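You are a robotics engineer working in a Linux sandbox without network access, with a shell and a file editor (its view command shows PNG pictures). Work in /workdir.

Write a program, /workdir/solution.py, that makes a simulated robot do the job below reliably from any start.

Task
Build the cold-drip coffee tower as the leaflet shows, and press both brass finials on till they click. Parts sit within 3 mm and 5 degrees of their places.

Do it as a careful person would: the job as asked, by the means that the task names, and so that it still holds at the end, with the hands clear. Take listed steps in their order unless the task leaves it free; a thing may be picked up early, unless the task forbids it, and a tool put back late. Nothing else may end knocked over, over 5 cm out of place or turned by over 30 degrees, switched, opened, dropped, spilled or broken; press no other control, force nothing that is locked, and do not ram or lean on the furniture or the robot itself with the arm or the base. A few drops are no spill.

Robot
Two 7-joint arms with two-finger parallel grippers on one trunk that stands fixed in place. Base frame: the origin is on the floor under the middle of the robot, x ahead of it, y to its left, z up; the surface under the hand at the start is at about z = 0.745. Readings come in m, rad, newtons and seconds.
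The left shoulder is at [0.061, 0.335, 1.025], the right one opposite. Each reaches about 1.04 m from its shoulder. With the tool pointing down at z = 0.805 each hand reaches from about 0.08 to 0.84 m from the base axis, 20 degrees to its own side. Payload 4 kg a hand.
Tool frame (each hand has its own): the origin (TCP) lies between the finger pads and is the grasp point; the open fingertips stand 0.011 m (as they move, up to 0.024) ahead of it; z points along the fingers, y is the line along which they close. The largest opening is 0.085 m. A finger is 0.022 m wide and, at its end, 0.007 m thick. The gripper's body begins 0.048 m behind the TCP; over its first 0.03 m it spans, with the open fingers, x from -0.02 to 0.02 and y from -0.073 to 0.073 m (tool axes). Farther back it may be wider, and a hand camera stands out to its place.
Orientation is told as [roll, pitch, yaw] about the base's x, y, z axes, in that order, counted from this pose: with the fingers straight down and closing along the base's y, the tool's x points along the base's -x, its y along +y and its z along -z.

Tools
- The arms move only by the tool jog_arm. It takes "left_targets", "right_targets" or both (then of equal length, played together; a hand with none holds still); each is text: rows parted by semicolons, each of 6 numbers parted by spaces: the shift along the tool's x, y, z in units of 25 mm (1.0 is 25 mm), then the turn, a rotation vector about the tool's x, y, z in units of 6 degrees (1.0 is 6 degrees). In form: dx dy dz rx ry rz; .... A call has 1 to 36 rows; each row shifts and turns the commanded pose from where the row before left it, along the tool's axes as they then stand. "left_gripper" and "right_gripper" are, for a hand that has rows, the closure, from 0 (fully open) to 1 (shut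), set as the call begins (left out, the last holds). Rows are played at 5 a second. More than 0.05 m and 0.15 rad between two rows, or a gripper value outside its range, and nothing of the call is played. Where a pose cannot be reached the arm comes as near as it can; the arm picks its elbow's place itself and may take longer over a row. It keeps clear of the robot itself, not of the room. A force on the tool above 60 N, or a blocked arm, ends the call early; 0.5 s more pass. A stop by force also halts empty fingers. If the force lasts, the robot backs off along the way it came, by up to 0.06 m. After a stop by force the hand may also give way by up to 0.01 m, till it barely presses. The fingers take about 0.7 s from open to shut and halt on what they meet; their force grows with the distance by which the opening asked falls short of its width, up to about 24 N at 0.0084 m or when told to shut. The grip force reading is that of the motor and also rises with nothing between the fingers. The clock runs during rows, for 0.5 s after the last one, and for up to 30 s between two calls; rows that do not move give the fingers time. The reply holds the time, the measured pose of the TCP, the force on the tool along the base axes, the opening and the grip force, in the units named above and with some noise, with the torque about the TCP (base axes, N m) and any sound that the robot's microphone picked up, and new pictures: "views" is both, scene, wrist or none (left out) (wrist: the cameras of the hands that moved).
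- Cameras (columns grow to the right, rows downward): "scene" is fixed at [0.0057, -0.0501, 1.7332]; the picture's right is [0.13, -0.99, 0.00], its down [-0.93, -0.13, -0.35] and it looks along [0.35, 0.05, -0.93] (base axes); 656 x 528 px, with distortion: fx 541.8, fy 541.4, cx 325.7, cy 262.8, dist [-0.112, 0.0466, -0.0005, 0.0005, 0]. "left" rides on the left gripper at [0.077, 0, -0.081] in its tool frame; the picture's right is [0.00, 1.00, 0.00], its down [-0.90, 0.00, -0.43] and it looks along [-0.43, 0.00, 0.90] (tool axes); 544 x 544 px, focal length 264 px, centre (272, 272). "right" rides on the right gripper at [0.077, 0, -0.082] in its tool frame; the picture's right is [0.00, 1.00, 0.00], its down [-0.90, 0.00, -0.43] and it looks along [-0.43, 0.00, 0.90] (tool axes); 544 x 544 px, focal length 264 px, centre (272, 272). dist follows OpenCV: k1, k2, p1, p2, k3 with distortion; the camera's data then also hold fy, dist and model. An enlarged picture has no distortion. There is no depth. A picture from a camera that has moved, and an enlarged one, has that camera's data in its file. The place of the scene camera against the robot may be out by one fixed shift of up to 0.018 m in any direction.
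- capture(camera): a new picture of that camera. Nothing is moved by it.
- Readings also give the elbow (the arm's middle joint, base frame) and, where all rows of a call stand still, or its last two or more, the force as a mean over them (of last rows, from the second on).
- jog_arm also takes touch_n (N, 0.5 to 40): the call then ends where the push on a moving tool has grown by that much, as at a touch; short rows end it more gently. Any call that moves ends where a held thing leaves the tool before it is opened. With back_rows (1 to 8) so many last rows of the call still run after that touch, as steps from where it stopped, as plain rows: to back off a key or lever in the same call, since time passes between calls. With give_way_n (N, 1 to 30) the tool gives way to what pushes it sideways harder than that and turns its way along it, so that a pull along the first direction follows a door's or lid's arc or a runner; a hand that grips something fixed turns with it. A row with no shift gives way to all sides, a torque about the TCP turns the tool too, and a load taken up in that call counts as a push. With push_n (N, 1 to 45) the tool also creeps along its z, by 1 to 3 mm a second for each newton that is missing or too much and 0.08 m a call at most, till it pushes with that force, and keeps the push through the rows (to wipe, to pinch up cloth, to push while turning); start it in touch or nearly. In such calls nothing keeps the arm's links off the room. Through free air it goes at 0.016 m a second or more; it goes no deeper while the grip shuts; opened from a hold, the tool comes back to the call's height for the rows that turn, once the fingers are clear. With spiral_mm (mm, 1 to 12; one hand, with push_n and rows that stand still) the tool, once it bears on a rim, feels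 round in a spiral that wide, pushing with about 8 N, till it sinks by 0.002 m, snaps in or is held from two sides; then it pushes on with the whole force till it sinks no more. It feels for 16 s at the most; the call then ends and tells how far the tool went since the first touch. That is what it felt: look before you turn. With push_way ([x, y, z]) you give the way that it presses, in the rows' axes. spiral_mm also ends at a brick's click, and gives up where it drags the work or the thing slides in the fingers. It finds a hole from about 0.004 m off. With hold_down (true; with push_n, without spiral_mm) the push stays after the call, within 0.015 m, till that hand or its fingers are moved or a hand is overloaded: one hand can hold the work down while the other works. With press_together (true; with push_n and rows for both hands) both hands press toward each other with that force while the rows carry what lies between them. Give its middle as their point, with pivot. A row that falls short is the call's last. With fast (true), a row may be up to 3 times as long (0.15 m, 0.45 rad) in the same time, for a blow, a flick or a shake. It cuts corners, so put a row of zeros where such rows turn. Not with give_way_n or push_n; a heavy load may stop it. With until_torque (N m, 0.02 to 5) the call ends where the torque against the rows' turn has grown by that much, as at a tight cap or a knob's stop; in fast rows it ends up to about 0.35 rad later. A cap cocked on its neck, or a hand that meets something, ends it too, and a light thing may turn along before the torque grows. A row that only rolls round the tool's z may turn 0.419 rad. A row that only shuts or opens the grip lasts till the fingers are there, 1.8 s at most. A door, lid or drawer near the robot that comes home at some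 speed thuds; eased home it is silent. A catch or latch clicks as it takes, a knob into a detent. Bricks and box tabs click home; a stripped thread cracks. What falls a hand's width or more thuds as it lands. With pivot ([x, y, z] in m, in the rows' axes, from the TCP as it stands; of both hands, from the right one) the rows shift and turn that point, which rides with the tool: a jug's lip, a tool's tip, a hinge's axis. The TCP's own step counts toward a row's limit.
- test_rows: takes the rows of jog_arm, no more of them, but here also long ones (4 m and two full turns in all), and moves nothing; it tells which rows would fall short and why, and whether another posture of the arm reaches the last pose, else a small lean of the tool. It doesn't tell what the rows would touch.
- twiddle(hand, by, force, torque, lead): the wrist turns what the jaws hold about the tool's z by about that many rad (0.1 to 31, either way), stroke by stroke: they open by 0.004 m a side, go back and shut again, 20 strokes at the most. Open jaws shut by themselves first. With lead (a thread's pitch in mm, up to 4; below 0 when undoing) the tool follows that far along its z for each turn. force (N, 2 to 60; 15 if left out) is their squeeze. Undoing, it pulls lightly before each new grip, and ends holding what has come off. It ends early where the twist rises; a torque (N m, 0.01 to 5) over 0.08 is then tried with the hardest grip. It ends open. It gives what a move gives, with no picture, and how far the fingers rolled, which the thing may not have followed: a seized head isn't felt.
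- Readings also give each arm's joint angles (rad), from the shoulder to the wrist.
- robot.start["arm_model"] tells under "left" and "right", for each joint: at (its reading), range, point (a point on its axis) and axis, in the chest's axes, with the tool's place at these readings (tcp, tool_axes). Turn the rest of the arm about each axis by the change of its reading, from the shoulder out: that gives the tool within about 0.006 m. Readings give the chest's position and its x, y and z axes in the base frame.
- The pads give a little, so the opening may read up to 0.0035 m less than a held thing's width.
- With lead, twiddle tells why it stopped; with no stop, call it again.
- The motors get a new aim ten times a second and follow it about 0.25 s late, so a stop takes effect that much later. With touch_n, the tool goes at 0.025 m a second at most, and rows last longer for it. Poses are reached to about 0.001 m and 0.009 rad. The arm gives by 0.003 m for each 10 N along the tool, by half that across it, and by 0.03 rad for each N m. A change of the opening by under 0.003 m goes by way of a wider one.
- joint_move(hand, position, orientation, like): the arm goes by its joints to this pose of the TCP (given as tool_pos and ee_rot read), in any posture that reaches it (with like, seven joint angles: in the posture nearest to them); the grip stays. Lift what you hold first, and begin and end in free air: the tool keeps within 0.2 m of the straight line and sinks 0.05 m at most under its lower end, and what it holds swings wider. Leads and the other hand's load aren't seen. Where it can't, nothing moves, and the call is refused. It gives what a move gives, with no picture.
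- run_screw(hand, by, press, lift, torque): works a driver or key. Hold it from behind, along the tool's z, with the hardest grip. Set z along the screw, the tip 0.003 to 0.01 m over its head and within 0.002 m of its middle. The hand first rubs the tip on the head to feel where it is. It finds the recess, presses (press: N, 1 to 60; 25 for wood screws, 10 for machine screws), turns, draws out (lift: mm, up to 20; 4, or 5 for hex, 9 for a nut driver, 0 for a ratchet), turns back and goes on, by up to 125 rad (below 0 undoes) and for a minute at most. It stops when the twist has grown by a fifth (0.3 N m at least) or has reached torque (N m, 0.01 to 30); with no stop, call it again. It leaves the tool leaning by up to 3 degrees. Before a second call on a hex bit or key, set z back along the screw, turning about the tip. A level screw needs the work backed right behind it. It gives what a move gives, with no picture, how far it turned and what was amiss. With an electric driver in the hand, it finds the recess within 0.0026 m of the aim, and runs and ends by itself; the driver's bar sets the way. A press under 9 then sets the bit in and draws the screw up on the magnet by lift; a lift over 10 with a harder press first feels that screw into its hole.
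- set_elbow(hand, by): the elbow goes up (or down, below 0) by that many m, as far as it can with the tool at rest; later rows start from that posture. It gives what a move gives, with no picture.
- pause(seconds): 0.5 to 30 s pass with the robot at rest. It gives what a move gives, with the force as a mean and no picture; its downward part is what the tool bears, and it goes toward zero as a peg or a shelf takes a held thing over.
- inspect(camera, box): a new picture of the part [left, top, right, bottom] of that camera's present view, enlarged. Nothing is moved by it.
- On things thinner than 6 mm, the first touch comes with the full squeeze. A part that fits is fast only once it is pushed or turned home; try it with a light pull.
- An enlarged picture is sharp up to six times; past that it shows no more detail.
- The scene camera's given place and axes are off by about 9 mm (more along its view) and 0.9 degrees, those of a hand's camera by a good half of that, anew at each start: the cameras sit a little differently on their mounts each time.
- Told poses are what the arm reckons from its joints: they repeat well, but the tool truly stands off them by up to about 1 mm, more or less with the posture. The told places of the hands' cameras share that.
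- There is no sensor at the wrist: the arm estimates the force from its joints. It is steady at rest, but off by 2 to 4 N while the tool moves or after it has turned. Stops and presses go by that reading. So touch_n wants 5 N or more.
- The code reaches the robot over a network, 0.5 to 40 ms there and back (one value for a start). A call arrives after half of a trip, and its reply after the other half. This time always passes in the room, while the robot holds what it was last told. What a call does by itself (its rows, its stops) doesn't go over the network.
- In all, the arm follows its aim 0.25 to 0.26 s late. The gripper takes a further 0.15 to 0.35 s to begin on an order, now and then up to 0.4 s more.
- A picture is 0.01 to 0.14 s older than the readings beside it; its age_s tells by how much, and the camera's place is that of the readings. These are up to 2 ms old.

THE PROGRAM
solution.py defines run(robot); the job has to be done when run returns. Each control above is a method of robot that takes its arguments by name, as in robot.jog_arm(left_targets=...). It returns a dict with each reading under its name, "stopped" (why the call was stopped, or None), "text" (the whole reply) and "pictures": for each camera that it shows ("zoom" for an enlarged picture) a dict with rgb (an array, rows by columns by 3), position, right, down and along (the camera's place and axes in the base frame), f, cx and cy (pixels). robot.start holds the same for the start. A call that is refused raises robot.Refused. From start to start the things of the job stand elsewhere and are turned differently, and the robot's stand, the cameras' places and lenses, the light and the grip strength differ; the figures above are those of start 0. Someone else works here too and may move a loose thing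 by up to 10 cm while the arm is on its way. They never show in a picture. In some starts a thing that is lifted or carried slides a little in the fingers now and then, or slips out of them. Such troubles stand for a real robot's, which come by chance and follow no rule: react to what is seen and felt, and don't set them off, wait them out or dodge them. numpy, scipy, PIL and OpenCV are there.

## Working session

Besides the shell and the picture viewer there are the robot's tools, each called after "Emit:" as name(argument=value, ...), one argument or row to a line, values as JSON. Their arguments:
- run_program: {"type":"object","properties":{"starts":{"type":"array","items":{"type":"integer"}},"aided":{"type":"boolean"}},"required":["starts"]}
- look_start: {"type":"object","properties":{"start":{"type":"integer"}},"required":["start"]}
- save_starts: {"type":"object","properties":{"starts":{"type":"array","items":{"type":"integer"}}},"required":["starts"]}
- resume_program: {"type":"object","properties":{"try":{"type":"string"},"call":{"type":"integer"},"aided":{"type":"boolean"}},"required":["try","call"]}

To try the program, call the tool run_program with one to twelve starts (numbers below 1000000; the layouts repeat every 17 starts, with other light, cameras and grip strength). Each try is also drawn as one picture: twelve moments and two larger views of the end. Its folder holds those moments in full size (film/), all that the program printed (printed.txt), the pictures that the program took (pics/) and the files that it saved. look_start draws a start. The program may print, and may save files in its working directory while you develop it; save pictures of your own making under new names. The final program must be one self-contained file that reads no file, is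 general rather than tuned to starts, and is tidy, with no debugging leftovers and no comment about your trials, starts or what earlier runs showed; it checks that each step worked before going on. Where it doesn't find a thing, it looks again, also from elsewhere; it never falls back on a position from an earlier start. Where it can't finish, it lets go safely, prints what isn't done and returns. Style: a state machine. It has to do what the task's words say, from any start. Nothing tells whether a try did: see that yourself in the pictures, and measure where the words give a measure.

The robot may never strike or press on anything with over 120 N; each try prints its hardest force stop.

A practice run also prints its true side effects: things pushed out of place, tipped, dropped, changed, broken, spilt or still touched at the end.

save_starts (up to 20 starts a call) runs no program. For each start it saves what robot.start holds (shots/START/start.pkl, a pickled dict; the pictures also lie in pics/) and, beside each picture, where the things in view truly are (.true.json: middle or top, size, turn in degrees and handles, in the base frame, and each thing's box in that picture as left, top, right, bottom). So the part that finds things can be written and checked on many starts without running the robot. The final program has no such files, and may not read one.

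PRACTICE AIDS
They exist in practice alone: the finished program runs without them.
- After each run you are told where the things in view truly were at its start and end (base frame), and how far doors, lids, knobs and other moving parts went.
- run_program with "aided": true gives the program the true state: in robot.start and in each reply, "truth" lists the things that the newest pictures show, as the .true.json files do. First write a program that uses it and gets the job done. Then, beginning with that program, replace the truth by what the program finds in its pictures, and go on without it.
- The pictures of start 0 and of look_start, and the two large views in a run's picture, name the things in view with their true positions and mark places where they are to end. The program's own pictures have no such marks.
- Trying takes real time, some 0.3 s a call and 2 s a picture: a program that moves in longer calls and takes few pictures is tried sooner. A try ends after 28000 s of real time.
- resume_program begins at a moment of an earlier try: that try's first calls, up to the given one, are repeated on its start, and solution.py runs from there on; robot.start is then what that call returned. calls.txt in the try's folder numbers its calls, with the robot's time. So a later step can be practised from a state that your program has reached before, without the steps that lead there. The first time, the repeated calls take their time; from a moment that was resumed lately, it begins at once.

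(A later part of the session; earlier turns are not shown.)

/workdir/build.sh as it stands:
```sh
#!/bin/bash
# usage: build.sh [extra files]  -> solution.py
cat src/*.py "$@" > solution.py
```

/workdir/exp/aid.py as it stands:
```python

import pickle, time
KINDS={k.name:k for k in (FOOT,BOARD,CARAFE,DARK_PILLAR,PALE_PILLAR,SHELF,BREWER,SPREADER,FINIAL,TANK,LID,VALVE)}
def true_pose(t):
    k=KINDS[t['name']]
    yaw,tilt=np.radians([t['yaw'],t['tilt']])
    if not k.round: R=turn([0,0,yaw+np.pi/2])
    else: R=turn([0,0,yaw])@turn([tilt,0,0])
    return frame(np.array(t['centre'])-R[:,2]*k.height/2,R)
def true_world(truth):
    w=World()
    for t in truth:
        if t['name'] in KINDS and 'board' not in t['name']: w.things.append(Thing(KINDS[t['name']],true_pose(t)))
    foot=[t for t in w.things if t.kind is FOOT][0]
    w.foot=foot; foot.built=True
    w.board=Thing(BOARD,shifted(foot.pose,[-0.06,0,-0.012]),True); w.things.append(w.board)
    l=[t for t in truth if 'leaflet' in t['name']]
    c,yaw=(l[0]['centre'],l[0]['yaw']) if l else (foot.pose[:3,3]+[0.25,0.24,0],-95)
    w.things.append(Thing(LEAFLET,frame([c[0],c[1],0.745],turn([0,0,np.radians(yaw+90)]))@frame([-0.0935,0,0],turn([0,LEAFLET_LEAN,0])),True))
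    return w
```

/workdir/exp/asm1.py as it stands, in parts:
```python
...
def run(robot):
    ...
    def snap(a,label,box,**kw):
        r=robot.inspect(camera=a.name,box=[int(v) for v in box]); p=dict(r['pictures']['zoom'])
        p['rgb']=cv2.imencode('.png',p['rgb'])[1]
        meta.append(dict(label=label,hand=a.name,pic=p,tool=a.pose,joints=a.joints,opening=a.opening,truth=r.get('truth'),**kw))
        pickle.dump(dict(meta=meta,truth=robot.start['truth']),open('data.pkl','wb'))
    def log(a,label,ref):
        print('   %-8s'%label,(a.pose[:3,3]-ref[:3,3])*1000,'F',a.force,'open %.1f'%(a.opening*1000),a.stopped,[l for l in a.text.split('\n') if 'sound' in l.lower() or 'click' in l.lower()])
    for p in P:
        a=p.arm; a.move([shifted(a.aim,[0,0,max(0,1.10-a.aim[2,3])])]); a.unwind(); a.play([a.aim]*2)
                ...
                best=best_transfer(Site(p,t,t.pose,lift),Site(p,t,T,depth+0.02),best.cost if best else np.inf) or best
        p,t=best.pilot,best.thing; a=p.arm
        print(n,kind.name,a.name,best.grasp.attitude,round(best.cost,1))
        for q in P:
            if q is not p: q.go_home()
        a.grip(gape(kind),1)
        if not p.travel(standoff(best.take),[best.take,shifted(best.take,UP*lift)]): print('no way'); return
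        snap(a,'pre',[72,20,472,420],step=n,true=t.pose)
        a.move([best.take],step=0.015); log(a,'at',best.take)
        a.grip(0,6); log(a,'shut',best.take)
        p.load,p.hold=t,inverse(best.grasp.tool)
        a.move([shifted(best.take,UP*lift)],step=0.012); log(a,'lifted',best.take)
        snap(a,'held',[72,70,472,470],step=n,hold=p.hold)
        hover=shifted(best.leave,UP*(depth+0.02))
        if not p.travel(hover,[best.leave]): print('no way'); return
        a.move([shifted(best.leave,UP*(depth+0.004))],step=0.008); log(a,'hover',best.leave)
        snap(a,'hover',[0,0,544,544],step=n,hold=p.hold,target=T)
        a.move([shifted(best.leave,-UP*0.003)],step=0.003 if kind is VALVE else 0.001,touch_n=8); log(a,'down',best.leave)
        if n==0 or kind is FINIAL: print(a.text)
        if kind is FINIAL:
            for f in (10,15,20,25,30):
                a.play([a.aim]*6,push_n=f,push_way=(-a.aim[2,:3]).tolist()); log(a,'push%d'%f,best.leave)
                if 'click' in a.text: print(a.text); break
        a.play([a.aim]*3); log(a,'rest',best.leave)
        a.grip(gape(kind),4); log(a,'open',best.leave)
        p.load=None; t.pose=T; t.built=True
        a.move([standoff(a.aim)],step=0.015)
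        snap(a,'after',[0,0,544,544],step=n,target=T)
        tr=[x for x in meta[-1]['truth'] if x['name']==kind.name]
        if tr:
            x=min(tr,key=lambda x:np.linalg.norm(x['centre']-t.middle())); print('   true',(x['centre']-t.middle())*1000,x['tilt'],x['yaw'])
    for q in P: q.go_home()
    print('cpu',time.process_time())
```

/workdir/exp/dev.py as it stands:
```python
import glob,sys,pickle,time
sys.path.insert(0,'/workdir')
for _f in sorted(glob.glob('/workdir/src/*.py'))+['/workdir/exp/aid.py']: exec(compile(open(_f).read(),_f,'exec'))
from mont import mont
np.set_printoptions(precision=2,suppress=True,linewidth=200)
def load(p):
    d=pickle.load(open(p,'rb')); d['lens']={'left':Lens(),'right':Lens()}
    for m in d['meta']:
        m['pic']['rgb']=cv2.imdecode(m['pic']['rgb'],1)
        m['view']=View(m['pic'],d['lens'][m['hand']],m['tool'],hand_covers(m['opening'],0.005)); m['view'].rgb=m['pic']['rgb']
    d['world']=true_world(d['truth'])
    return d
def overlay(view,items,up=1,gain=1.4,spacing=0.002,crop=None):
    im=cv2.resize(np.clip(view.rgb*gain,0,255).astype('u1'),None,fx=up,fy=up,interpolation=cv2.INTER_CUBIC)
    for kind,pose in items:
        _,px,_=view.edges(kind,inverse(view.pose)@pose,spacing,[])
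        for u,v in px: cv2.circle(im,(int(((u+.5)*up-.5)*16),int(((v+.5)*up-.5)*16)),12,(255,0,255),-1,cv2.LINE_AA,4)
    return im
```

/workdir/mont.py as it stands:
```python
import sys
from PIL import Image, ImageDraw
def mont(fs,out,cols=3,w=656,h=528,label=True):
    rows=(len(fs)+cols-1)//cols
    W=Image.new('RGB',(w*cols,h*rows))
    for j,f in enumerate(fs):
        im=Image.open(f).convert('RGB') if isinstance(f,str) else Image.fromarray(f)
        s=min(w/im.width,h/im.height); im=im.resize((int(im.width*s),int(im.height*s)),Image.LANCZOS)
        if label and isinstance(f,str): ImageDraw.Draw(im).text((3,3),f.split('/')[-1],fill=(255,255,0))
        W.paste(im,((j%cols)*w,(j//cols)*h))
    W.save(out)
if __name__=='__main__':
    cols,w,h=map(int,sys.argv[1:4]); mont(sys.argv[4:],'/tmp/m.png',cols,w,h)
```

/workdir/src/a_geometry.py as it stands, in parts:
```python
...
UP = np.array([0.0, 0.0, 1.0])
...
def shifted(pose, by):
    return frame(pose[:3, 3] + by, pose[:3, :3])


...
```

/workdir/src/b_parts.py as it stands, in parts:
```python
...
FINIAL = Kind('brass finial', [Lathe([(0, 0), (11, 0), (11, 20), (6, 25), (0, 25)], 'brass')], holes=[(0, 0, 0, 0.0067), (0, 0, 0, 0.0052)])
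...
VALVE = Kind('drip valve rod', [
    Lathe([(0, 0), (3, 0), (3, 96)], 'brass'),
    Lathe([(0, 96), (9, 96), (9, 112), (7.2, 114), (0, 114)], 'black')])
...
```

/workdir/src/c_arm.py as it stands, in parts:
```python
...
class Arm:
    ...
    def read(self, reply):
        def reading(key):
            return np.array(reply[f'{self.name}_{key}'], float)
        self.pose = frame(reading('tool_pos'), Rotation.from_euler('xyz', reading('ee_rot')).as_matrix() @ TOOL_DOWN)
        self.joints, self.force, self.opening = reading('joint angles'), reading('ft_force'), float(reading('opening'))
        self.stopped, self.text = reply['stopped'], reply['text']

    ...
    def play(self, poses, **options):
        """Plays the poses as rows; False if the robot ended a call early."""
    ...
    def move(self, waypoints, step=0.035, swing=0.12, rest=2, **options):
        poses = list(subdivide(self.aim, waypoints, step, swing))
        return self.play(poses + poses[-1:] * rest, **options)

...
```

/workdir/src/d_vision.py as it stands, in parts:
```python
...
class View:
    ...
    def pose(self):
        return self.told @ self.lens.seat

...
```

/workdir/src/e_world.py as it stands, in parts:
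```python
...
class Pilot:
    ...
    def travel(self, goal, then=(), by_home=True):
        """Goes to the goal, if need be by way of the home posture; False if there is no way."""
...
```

```bash
cd /workdir && grep -v "^left_\|^right_\|^chest\|joints allow\|^time" runs/009_start7/printed.txt | cut -c1-170 | head -130
```

```text
0 carafe right (45, True) 4.1
   at       [-0.1  0.5  0.5] F [-2.6  3.9 -2. ] open 76.4 None []
   shut     [0.1 0.3 0.6] F [-2.8  3.4 -3.3] open 60.1 None []
   lifted   [-0.6  0.8 40.2] F [-3.1  2.6 -4. ] open 60.1 None []
   hover    [-0.2  0.7  9.5] F [-3.   0.6 -0.4] open 60.1 None []
   down     [-0.8  1.3  0.4] F [ 1.7  0.2 -0.9] open 60.1 stopped in row 15 (right hand): the force on the tool changed by as much as was asked; the commanded pose now li
stopped in row 15 (right hand): the force on the tool changed by as much as was asked; the commanded pose now lies on the row's line, as far along as the tool got
   rest     [-0.8  1.3  0.4] F [ 1.9  0.4 -1. ] open 60.1 None []
   open     [-0.9  1.3  0.4] F [ 0.7  0.8 -1.9] open 76.4 None []
   true [ 0.   1.  -0.5] 0 150.0
1 long dark pillar right (45, True) 3.0
   at       [-0.1  0.2 -0.4] F [-1.3  1.7 -2.3] open 40.4 None []
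   shut     [-0.1  0.1 -0.2] F [-0.9  1.7 -1.8] open 23.7 None []
   lifted   [-0.4 -0.4 39.3] F [-1.1  1.7 -3. ] open 23.7 None []
   hover    [-0.2 -0.7 19.3] F [ 0.7  3.  -4.1] open 23.7 None []
   down     [-0.3 -0.4  0.6] F [ 0.3 -0.9  2.7] open 23.7 stopped in row 24 (right hand): the force on the tool changed by as much as was asked; the commanded pose now li
   rest     [-0.2 -0.4  0.6] F [ 0.4 -1.   2.3] open 23.7 None []
   open     [-0.5 -0.3  0.5] F [-1.  -0.6  1.4] open 40.4 None []
   true [ 0.   0.  -0.5] 0 137.0
2 long dark pillar right (45, True) 3.3
   at       [ 0.5 -0.4 -0.2] F [1.5 0.  2.2] open 40.4 None []
   shut     [ 0.5 -0.2 -0.1] F [0.9 0.5 2.4] open 23.7 None []
   lifted   [ 0.1 -0.4 39.6] F [-0.9 -0.8 -1.2] open 23.7 None []
   hover    [-0.8  0.5 19.9] F [-0.7  0.   1.1] open 23.7 None []
   down     [-0.6  0.7 -0.6] F [0.4 0.2 1.5] open 23.7 stopped in row 25 (right hand): the force on the tool changed by as much as was asked; the commanded pose now lies 
   rest     [-0.6  0.8 -0.6] F [0.1 0.2 0.9] open 23.7 None []
   open     [-0.6  0.8 -0.6] F [ 0.2 -0.6  0.7] open 40.4 None []
   true [ 0.   0.  -0.5] 0 -15.0
3 tower shelf left (15, True) 1.8
   at       [-0.3 -0.3  0.8] F [ 0.4  1.6 -1. ] open 72.4 None []
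   shut     [ 0.  -1.3  1.1] F [ 1.4  1.8 -1.1] open 56.0 None []
   lifted   [-0.1  0.3 40.1] F [-0.5  0.8 -1.8] open 56.0 None []
   hover    [ 0.2 -0.3 29.6] F [-0.4  0.  -0.8] open 56.0 None []
   down     [0.7 1.  0.9] F [0.  1.4 2.1] open 56.0 None []
   rest     [0.7 1.  0.9] F [0.  1.3 2.1] open 56.0 None []
   open     [0.6 1.1 0.9] F [ 0.2  2.3 -3.3] open 72.4 None []
   true [0. 1. 0.] 0 -90.0
4 short brew cylinder right (45, True) 2.2
   at       [ 0.6 -1.2 -0.2] F [ 0.4 -2.2  0.8] open 68.4 None []
   shut     [ 0.4 -1.   0.6] F [ 0.6 -1.9  1. ] open 52.0 None []
   lifted   [ 1.  -0.5 41. ] F [ 0.2 -1.6 -0.4] open 52.0 None []
   hover    [ 0.1  0.6 27.3] F [-1.  -0.8  0. ] open 51.6 None []
   down     [0.2 1.  1.3] F [ 0.9 -0.3  1.5] open 51.6 stopped in row 31 (right hand): the force on the tool changed by as much as was asked; the commanded pose now lies 
   rest     [0.2 1.  1.3] F [ 0.5 -0.2  1.6] open 51.6 None []
   open     [0.2 1.  1.3] F [0.6 0.1 0.9] open 68.0 None []
   true [0. 0. 0.] 0 93.0
5 drip spreader left (15, True) 5.6
   at       [ 0.7  0.9 -0.9] F [-0.6  0.6  0.2] open 30.0 None []
   shut     [ 0.7  0.9 -0.7] F [-0.9  0.6  0.8] open 13.7 None []
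   lifted   [ 0.5  0.3 39.3] F [ 1.2  3.1 -1.2] open 13.7 None []
   hover    [-0.6 -1.   8.8] F [-0.3  0.5  0.6] open 13.7 None []
   down     [ 0.  -0.6 -1.9] F [0.5 0.  1.4] open 13.7 None []
   rest     [ 0.  -0.6 -1.9] F [0.5 0.  1.7] open 13.7 None []
   open     [-0.2 -0.4 -1.9] F [0.6 0.5 0.4] open 29.6 None []
   true [ 0.  0. -1.] 0 60.0
6 short pale pillar right (30, True) 3.6
   at       [-0.5  0.6  0.2] F [ 0.5 -1.1  2.2] open 40.0 None []
   shut     [-0.5  0.6  0.3] F [ 0.8 -1.8  1.9] open 23.7 None []
   lifted   [ 0.6  0.2 40.4] F [ 1.5 -1.1  0.2] open 23.7 None []
   hover    [-0.2 -0.1 21.1] F [ 3.7 -0.8 -0.2] open 23.7 None []
   down     [-0.4  0.3  0.2] F [-3.1 -0.4  5.7] open 23.7 None []
   rest     [-0.3  0.3  0.2] F [-3.1 -0.4  5.8] open 23.7 None []
   open     [-0.4  0.2  0.2] F [-2.1 -0.3 -0.3] open 40.8 None []
   true [ 0.  0. -0.] 0 -90.0
7 short pale pillar right (45, True) 3.1
   at       [-0.4  0.8  0.1] F [-2.3 -0.8  0. ] open 40.4 None []
   shut     [-0.2  0.6 -0.7] F [-1.9  0.4 -0.3] open 24.1 None []
   lifted   [-0.1  0.5 39.9] F [-2.6  0.1 -1. ] open 24.1 None []
   hover    [-0.9  0.8 20.2] F [-3.6 -0.9  1.2] open 24.1 None []
   down     [-0.2  0.3 -0.7] F [-0.6  0.8  3.2] open 24.1 None []
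   rest     [-0.2  0.3 -0.7] F [-0.6  0.8  3.1] open 24.1 None []
   open     [-0.2  0.3 -0.7] F [ 0.8  0.7 -1.1] open 40.4 None []
   true [ 0.  0. -0.] 0 -75.0
8 tower shelf right (15, True) 2.2
   at       [ 0.  -0.4  0.1] F [ 1.7  0.5 -1.9] open 72.4 None []
   shut     [ 0.1 -0.3  0.4] F [2.7 0.4 0.7] open 56.0 None []
   lifted   [-0.6 -0.5 39.8] F [ 2.9  0.7 -1.7] open 56.0 None []
   hover    [-0.6  0.3 29.5] F [ 2.8  0.8 -1.3] open 56.0 None []
   down     [ 0.5 -0.  -0.1] F [-1.5  0.5  0.1] open 56.0 stopped in row 34 (right hand): the force on the tool changed by as much as was asked; the commanded pose now li
   rest     [ 0.4 -0.   0. ] F [-1.6  0.2 -0.7] open 56.0 None []
   open     [ 0.4 -0.   0. ] F [-1.4 -0.2 -0.2] open 72.4 None []
   true [1. 0. 0.] 0 -90.0
9 brass finial right (30, False) 5.8
   at       [-0.5 -1.   0.4] F [ 0.3 -1.6  0.7] open 38.0 None []
   shut     [-0.4 -1.   0.6] F [ 0.7 -0.9  0.7] open 22.0 None []
   lifted   [ 0.8 -0.8 40.4] F [ 2.5 -1.1 -1.1] open 22.0 None []
   hover    [-0.  -0.8 20.5] F [2.  0.3 0.7] open 22.0 None []
   down     [ 0.2 -0.6  0.6] F [-2.9 -2.7  1.5] open 22.0 stopped in row 24 (right hand): the force on the tool changed by as much as was asked; the commanded pose now li
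heard: snap
stopped in row 24 (right hand): the force on the tool changed by as much as was asked; the commanded pose now lies on the row's line, as far along as the tool got
   push10   [ 0.7 -0.5  0.4] F [-3.4 -2.4  9. ] open 22.0 None []
   push15   [ 1.4 -0.2 -0. ] F [-3.5 -2.5 13.2] open 22.0 None []
   push20   [ 1.2 -0.3 -3.7] F [-3.6 -3.2 18.1] open 22.0 None []
   push25   [ 0.8 -0.3 -3.8] F [-3.5 -2.  23.4] open 22.0 None []
   push30   [ 0.8 -0.5 -3.9] F [-3.3 -1.7 29.8] open 22.0 None []
   rest     [ 0.8 -0.5 -3.9] F [-3.2 -1.6 29.8] open 22.0 None []
   open     [ 1.6 -0.6 -3.5] F [-0.6 -2.8 -0.8] open 38.0 None []
   true [0.  0.  0.5] 0 22.0
10 brass finial right (30, False) 6.0
   at       [ 0.2 -0.8  1.2] F [-0.7 -1.3 -0.5] open 38.0 None []
   shut     [ 1.2 -0.9  1.5] F [-1.8 -0.7 -0.2] open 22.0 None []
   lifted   [-0.8 -0.  39.6] F [-1.  -0.8 -3. ] open 22.0 None []
   hover    [-0.6 -0.3 20.2] F [-2.1 -1.5 -3.4] open 22.0 None []
   down     [-0.  -1.2  1.2] F [ 1.4 -1.4  2.7] open 22.0 stopped in row 23 (right hand): the force on the tool changed by as much as was asked; the commanded pose now li
heard: snap
stopped in row 23 (right hand): the force on the tool changed by as much as was asked; the commanded pose now lies on the row's line, as far along as the tool got
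   push10   [ 0.3 -1.1  1. ] F [ 0.7 -0.1  9.9] open 22.0 None []
   push15   [ 0.4 -1.   0.9] F [ 0.  -0.5 14.6] open 22.0 None []
   push20   [ 0.7 -0.9 -2.1] F [-0.1 -1.6 18.7] open 22.0 None []
   push25   [ 0.2 -1.1 -3.9] F [-1.4  0.3 24.3] open 22.0 None []
   push30   [ 0.5 -1.1 -4. ] F [-2.5  0.2 29. ] open 22.0 None []
   rest     [ 0.5 -1.1 -4. ] F [-2.4  0.2 29.2] open 22.0 None []
   open     [ 0.5 -1.1 -3.7] F [0.7 0.8 2.3] open 38.0 None []
   true [1.  0.  0.5] 0 91.0
11 tall water tank right (45, True) 4.0
   at       [ 0.2  0.4 -0.3] F [-1.   2.4  0.6] open 76.0 None []
   shut     [0.2 0.4 0. ] F [-0.8  1.5  1.2] open 59.2 None []
   lifted   [-0.2  0.4 40.3] F [-0.1  2.6 -1.4] open 59.2 None []
   hover    [ 0.4  0.3 28.4] F [-2.3  1.1 -1. ] open 59.2 None []
   down     [ 0.6  0.4 -0.8] F [0.7 0.4 2.8] open 59.2 None []
   rest     [ 0.6  0.4 -0.8] F [0.7 0.2 3. ] open 59.2 None []
   open     [ 0.5  0.2 -2.3] F [-0.3 -0.3 -0.8] open 76.8 None []
   true [ 1.   0.  -0.5] 0 150.0
12 tank lid right (15, True) 5.6
   at       [ 0.7 -0.8 -0.3] F [ 3.9 -2.3  1.7] open 76.8 None []
   shut     [ 0.8 -0.7  0.1] F [3.5 0.  1.9] open 60.1 None []
   lifted   [ 1.  -0.7 39.7] F [2.9 0.2 0.5] open 60.1 None []
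   hover    [ 0.6 -0.4 10.6] F [ 2.1 -0.5 -0.2] open 60.1 None []
   down     [ 0.  -0.4 -0.8] F [-0.6  2.3  6.3] open 60.1 None []
   rest     [ 0.  -0.5 -0.9] F [-1.1  2.3  6.4] open 60.1 None []
```

View /workdir/runs/009_start7/film.png

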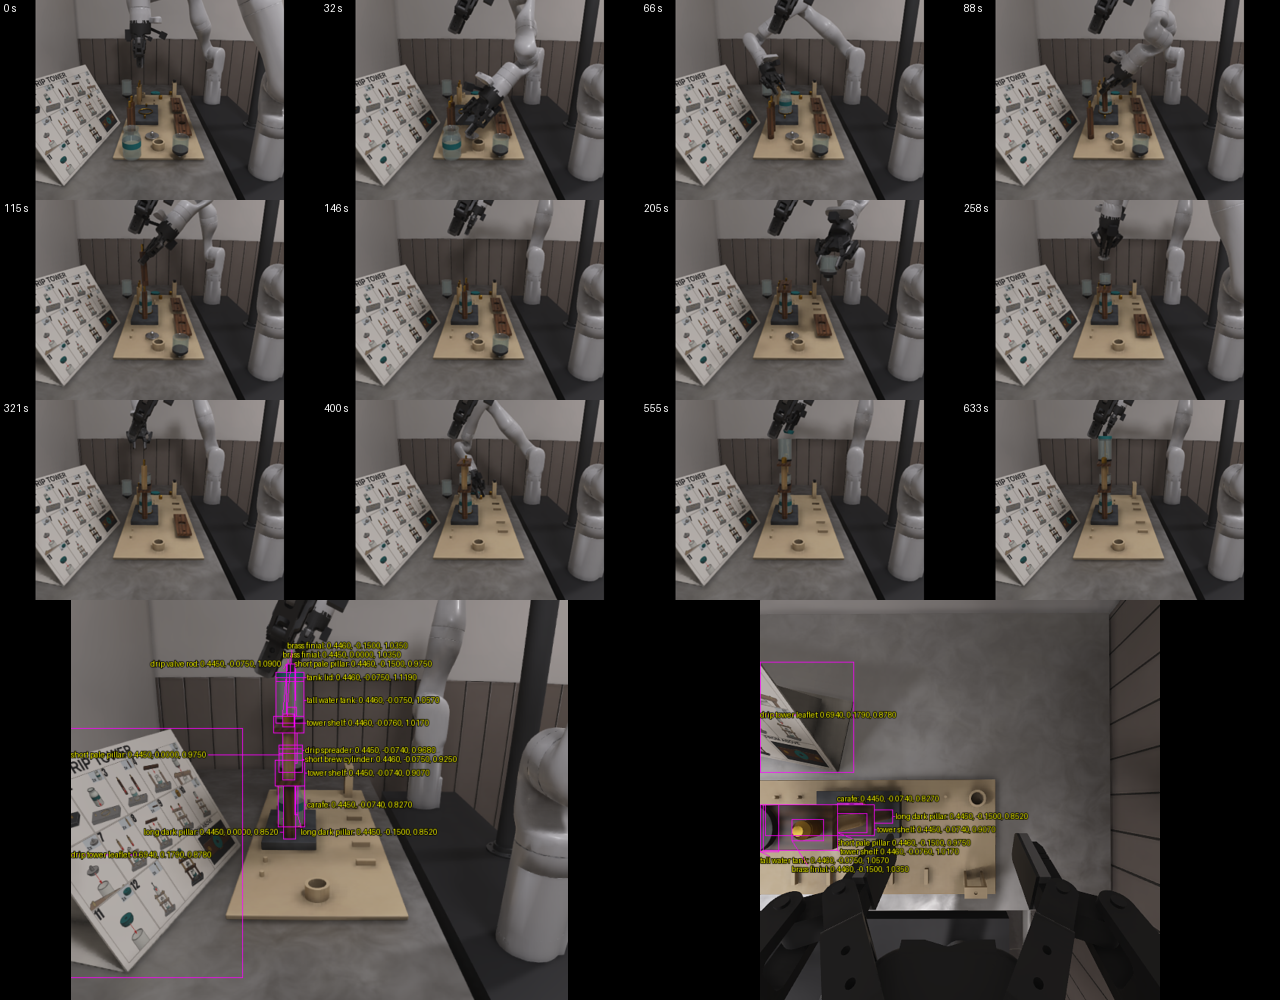

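```bash
cd /workdir && python - <<'E'
exec(open('/workdir/exp/dev.py').read())
d=load('runs/009_start7/data.pkl')
for lab in ('pre','held','hover','after'):
    ims=[np.clip(m['view'].rgb*1.5,0,255).astype('u1') for m in d['meta'] if m['label']==lab and m['step'] not in (2,10)]
    mont(ims,f'/tmp/{lab}.png',4,400,400)
E
```

```text
(no output)
```

View /tmp/hover.png

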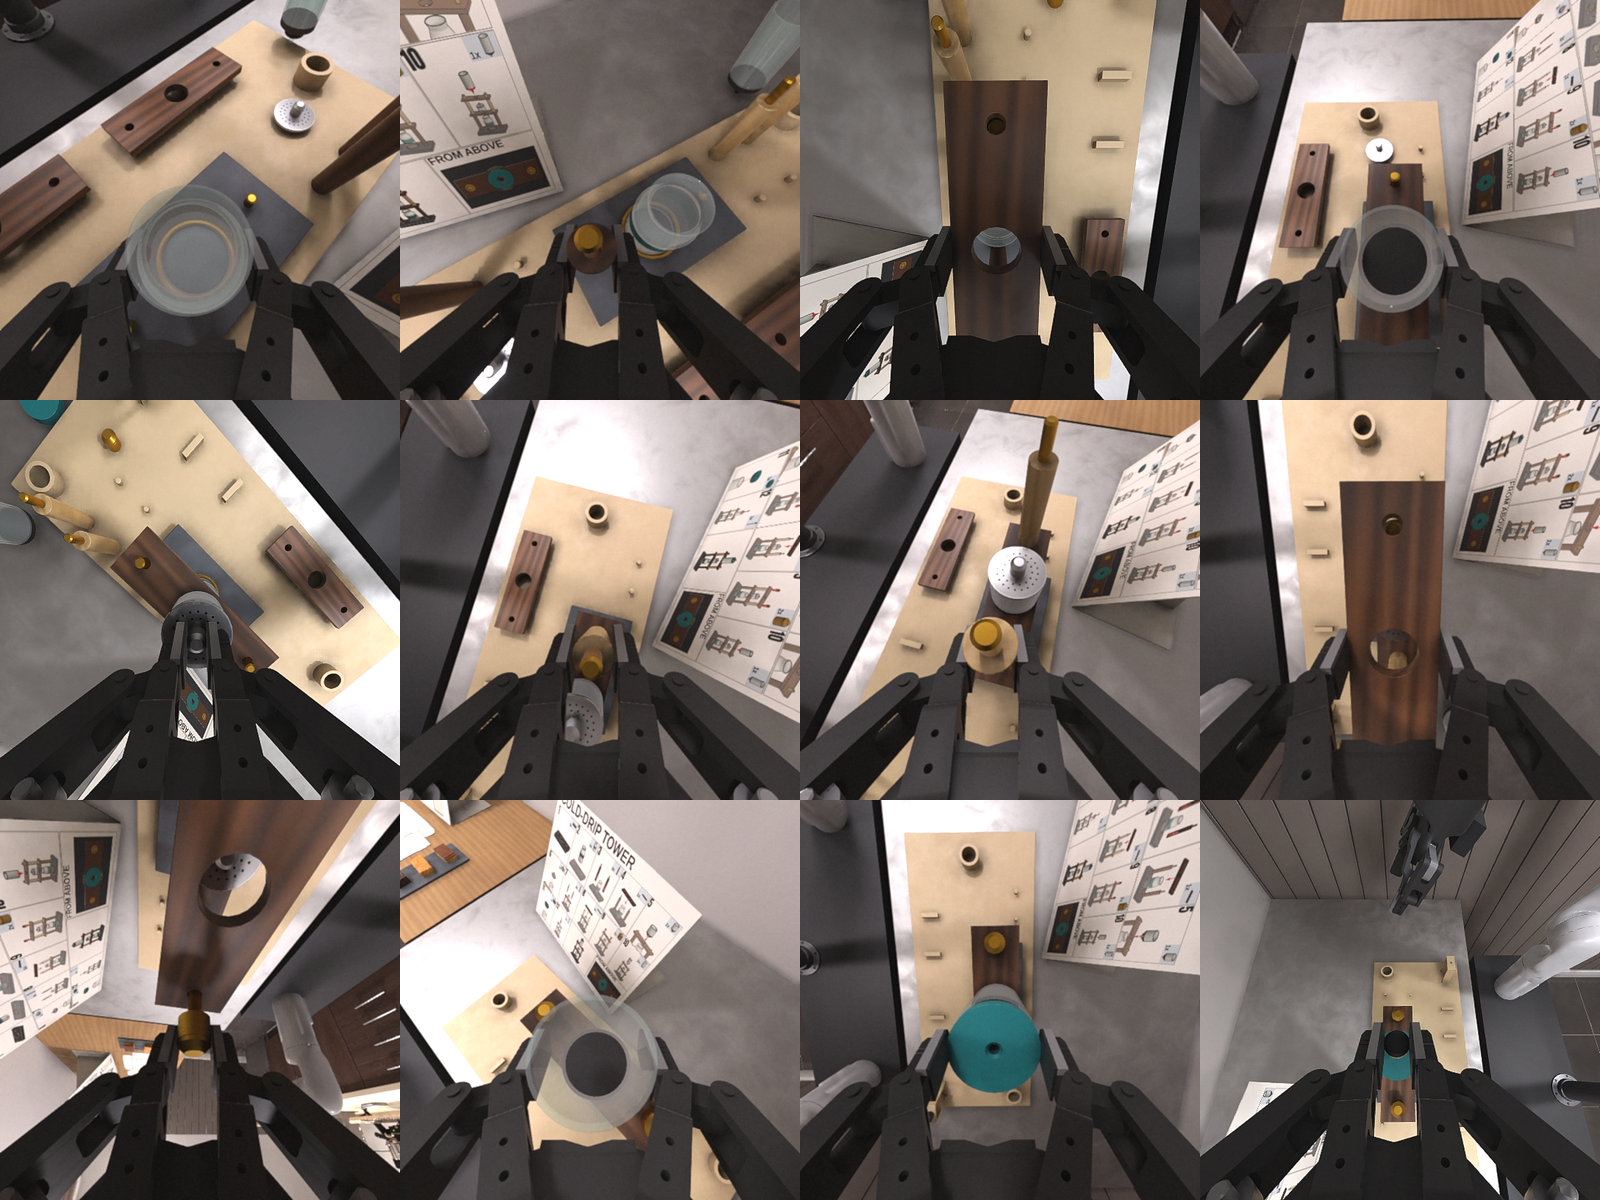

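View /tmp/pre.png

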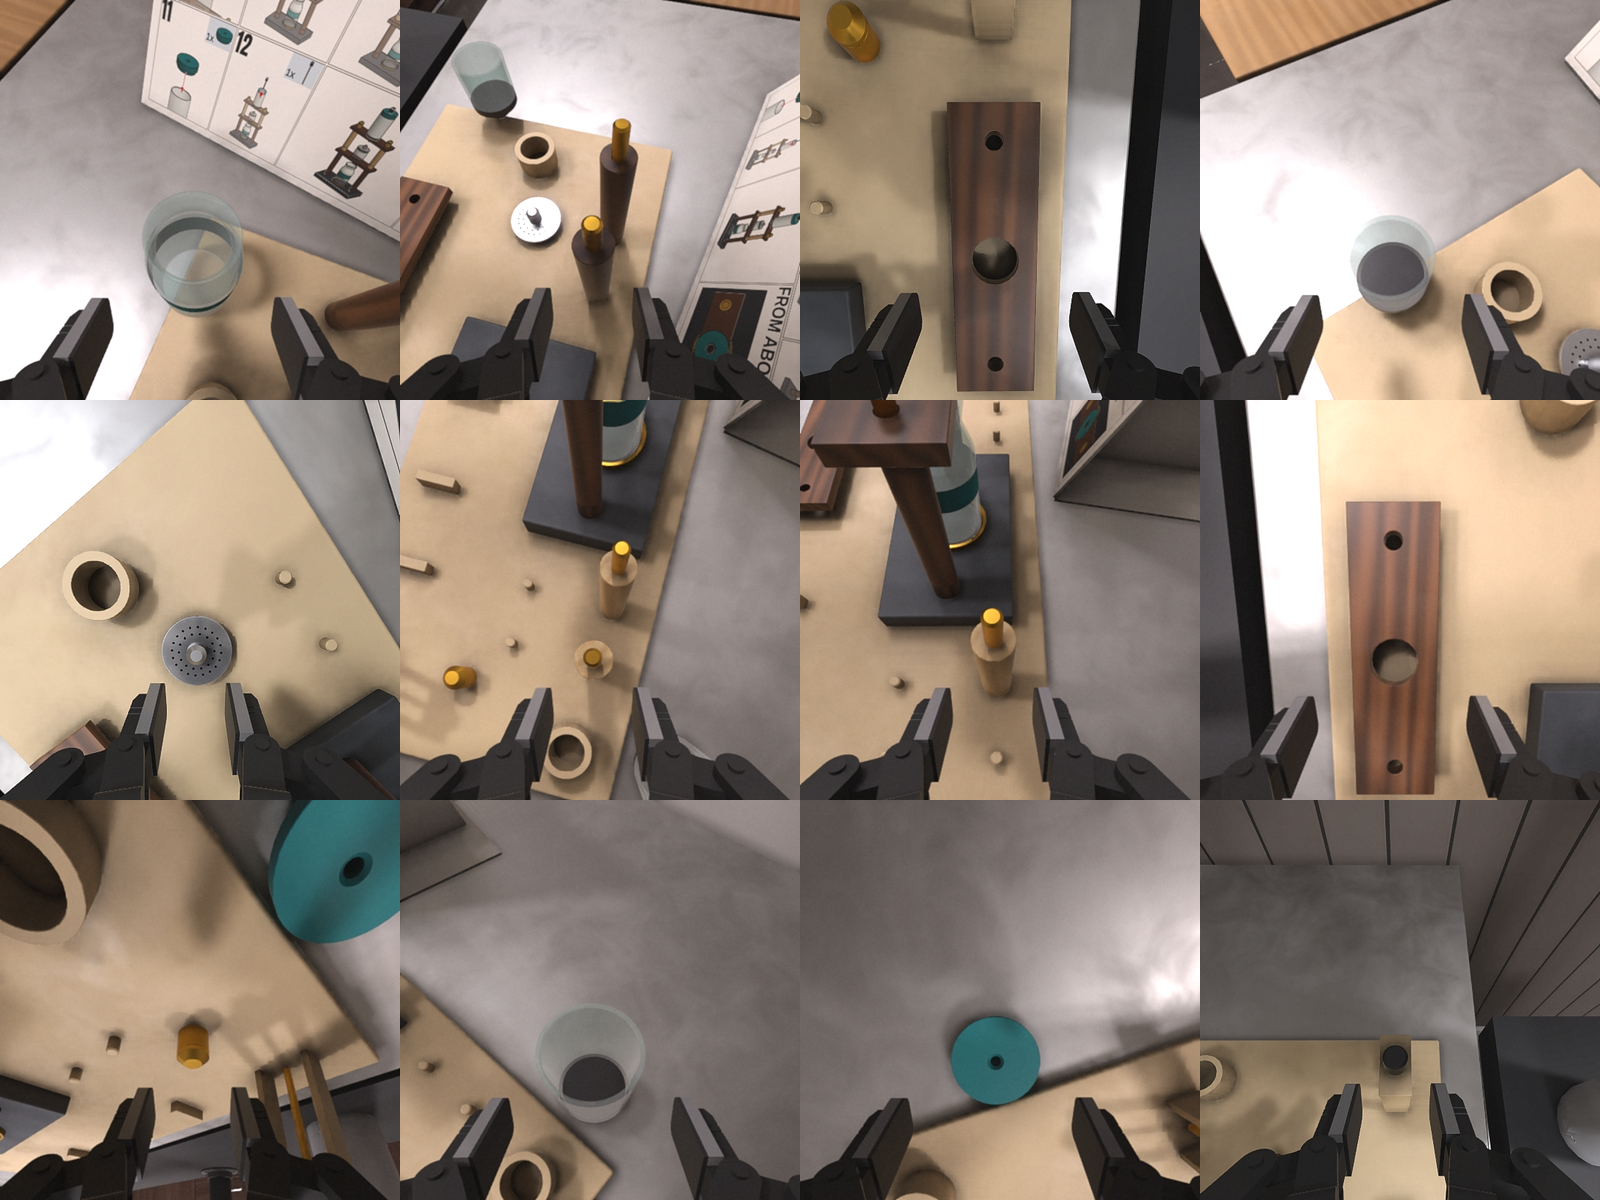

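```bash
cd /workdir && python - <<'E'
s=open('exp/asm1.py').read()
a=s.index("        hover=shifted(best.leave"); b=s.index("        a.play([a.aim]*3); log(a,'rest'")
s=s[:a]+'''        ang=rng.uniform(0,2*np.pi); r=rng.choice([2,3,4]); off=r/1000*np.array([np.cos(ang),np.sin(ang),0])
        print('   offset',r,off*1000,'along closing %.1f'%(off@best.leave[:3,1]*1000))
        leave=shifted(best.leave,off)
        hover=shifted(leave,UP*(depth+0.02))
        if not p.travel(hover,[leave]): print('no way'); return
        a.move([shifted(leave,UP*(depth+0.004))],step=0.008); log(a,'hover',best.leave)
        snap(a,'hover',[72,70,472,470],step=n,hold=p.hold,target=T)
        a.move([shifted(leave,-UP*0.003)],step=0.003 if kind is VALVE else 0.001,touch_n=6); log(a,'down',best.leave)
        for k in range(2):
          if a.pose[2,3]-best.leave[2,3]>0.003:
            a.play([a.aim]*6,push_n=8,spiral_mm=6,push_way=(-a.aim[2,:3]).tolist()); log(a,'spiral',best.leave)
        if a.pose[2,3]-best.leave[2,3]>0.003:
            a.move([shifted(best.leave,UP*(depth+0.004))],step=0.008)
            a.move([shifted(best.leave,-UP*0.003)],step=0.003 if kind is VALVE else 0.001,touch_n=6); log(a,'down2',best.leave)
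        if kind is FINIAL:
            a.play([a.aim]*6,push_n=12,push_way=(-a.aim[2,:3]).tolist()); log(a,'push',best.leave)
        snap(a,'seated',[72,70,472,470],step=n,hold=p.hold,target=T)
'''+s[b:]
s=s.replace("    meta=[]\n","    meta=[]; rng=np.random.default_rng(int(robot.start['pictures']['scene']['f']*1000))\n")
s=s.replace("a.stopped,[l for l in a.text.split('\\n') if 'sound' in l.lower() or 'click' in l.lower()])","[l[:230] for l in a.text.split('\\n') if not l.startswith(('left','right','chest','time','stopped in row'))],'STOP' if a.stopped else '')")
s=s.replace("log(a,'at',best.take)","").replace("; log(a,'lifted',best.take)","").replace("; log(a,'rest',best.leave)","").replace("; log(a,'open',best.leave)","").replace("log(a,'shut',best.take)","")
s=s.replace("    print('cpu',time.process_time())","    print('.\\n'*1500)")
open('exp/asm2.py','w').write(s)
E
./build.sh exp/aid.py exp/asm2.py
```

```text
(no output)
```

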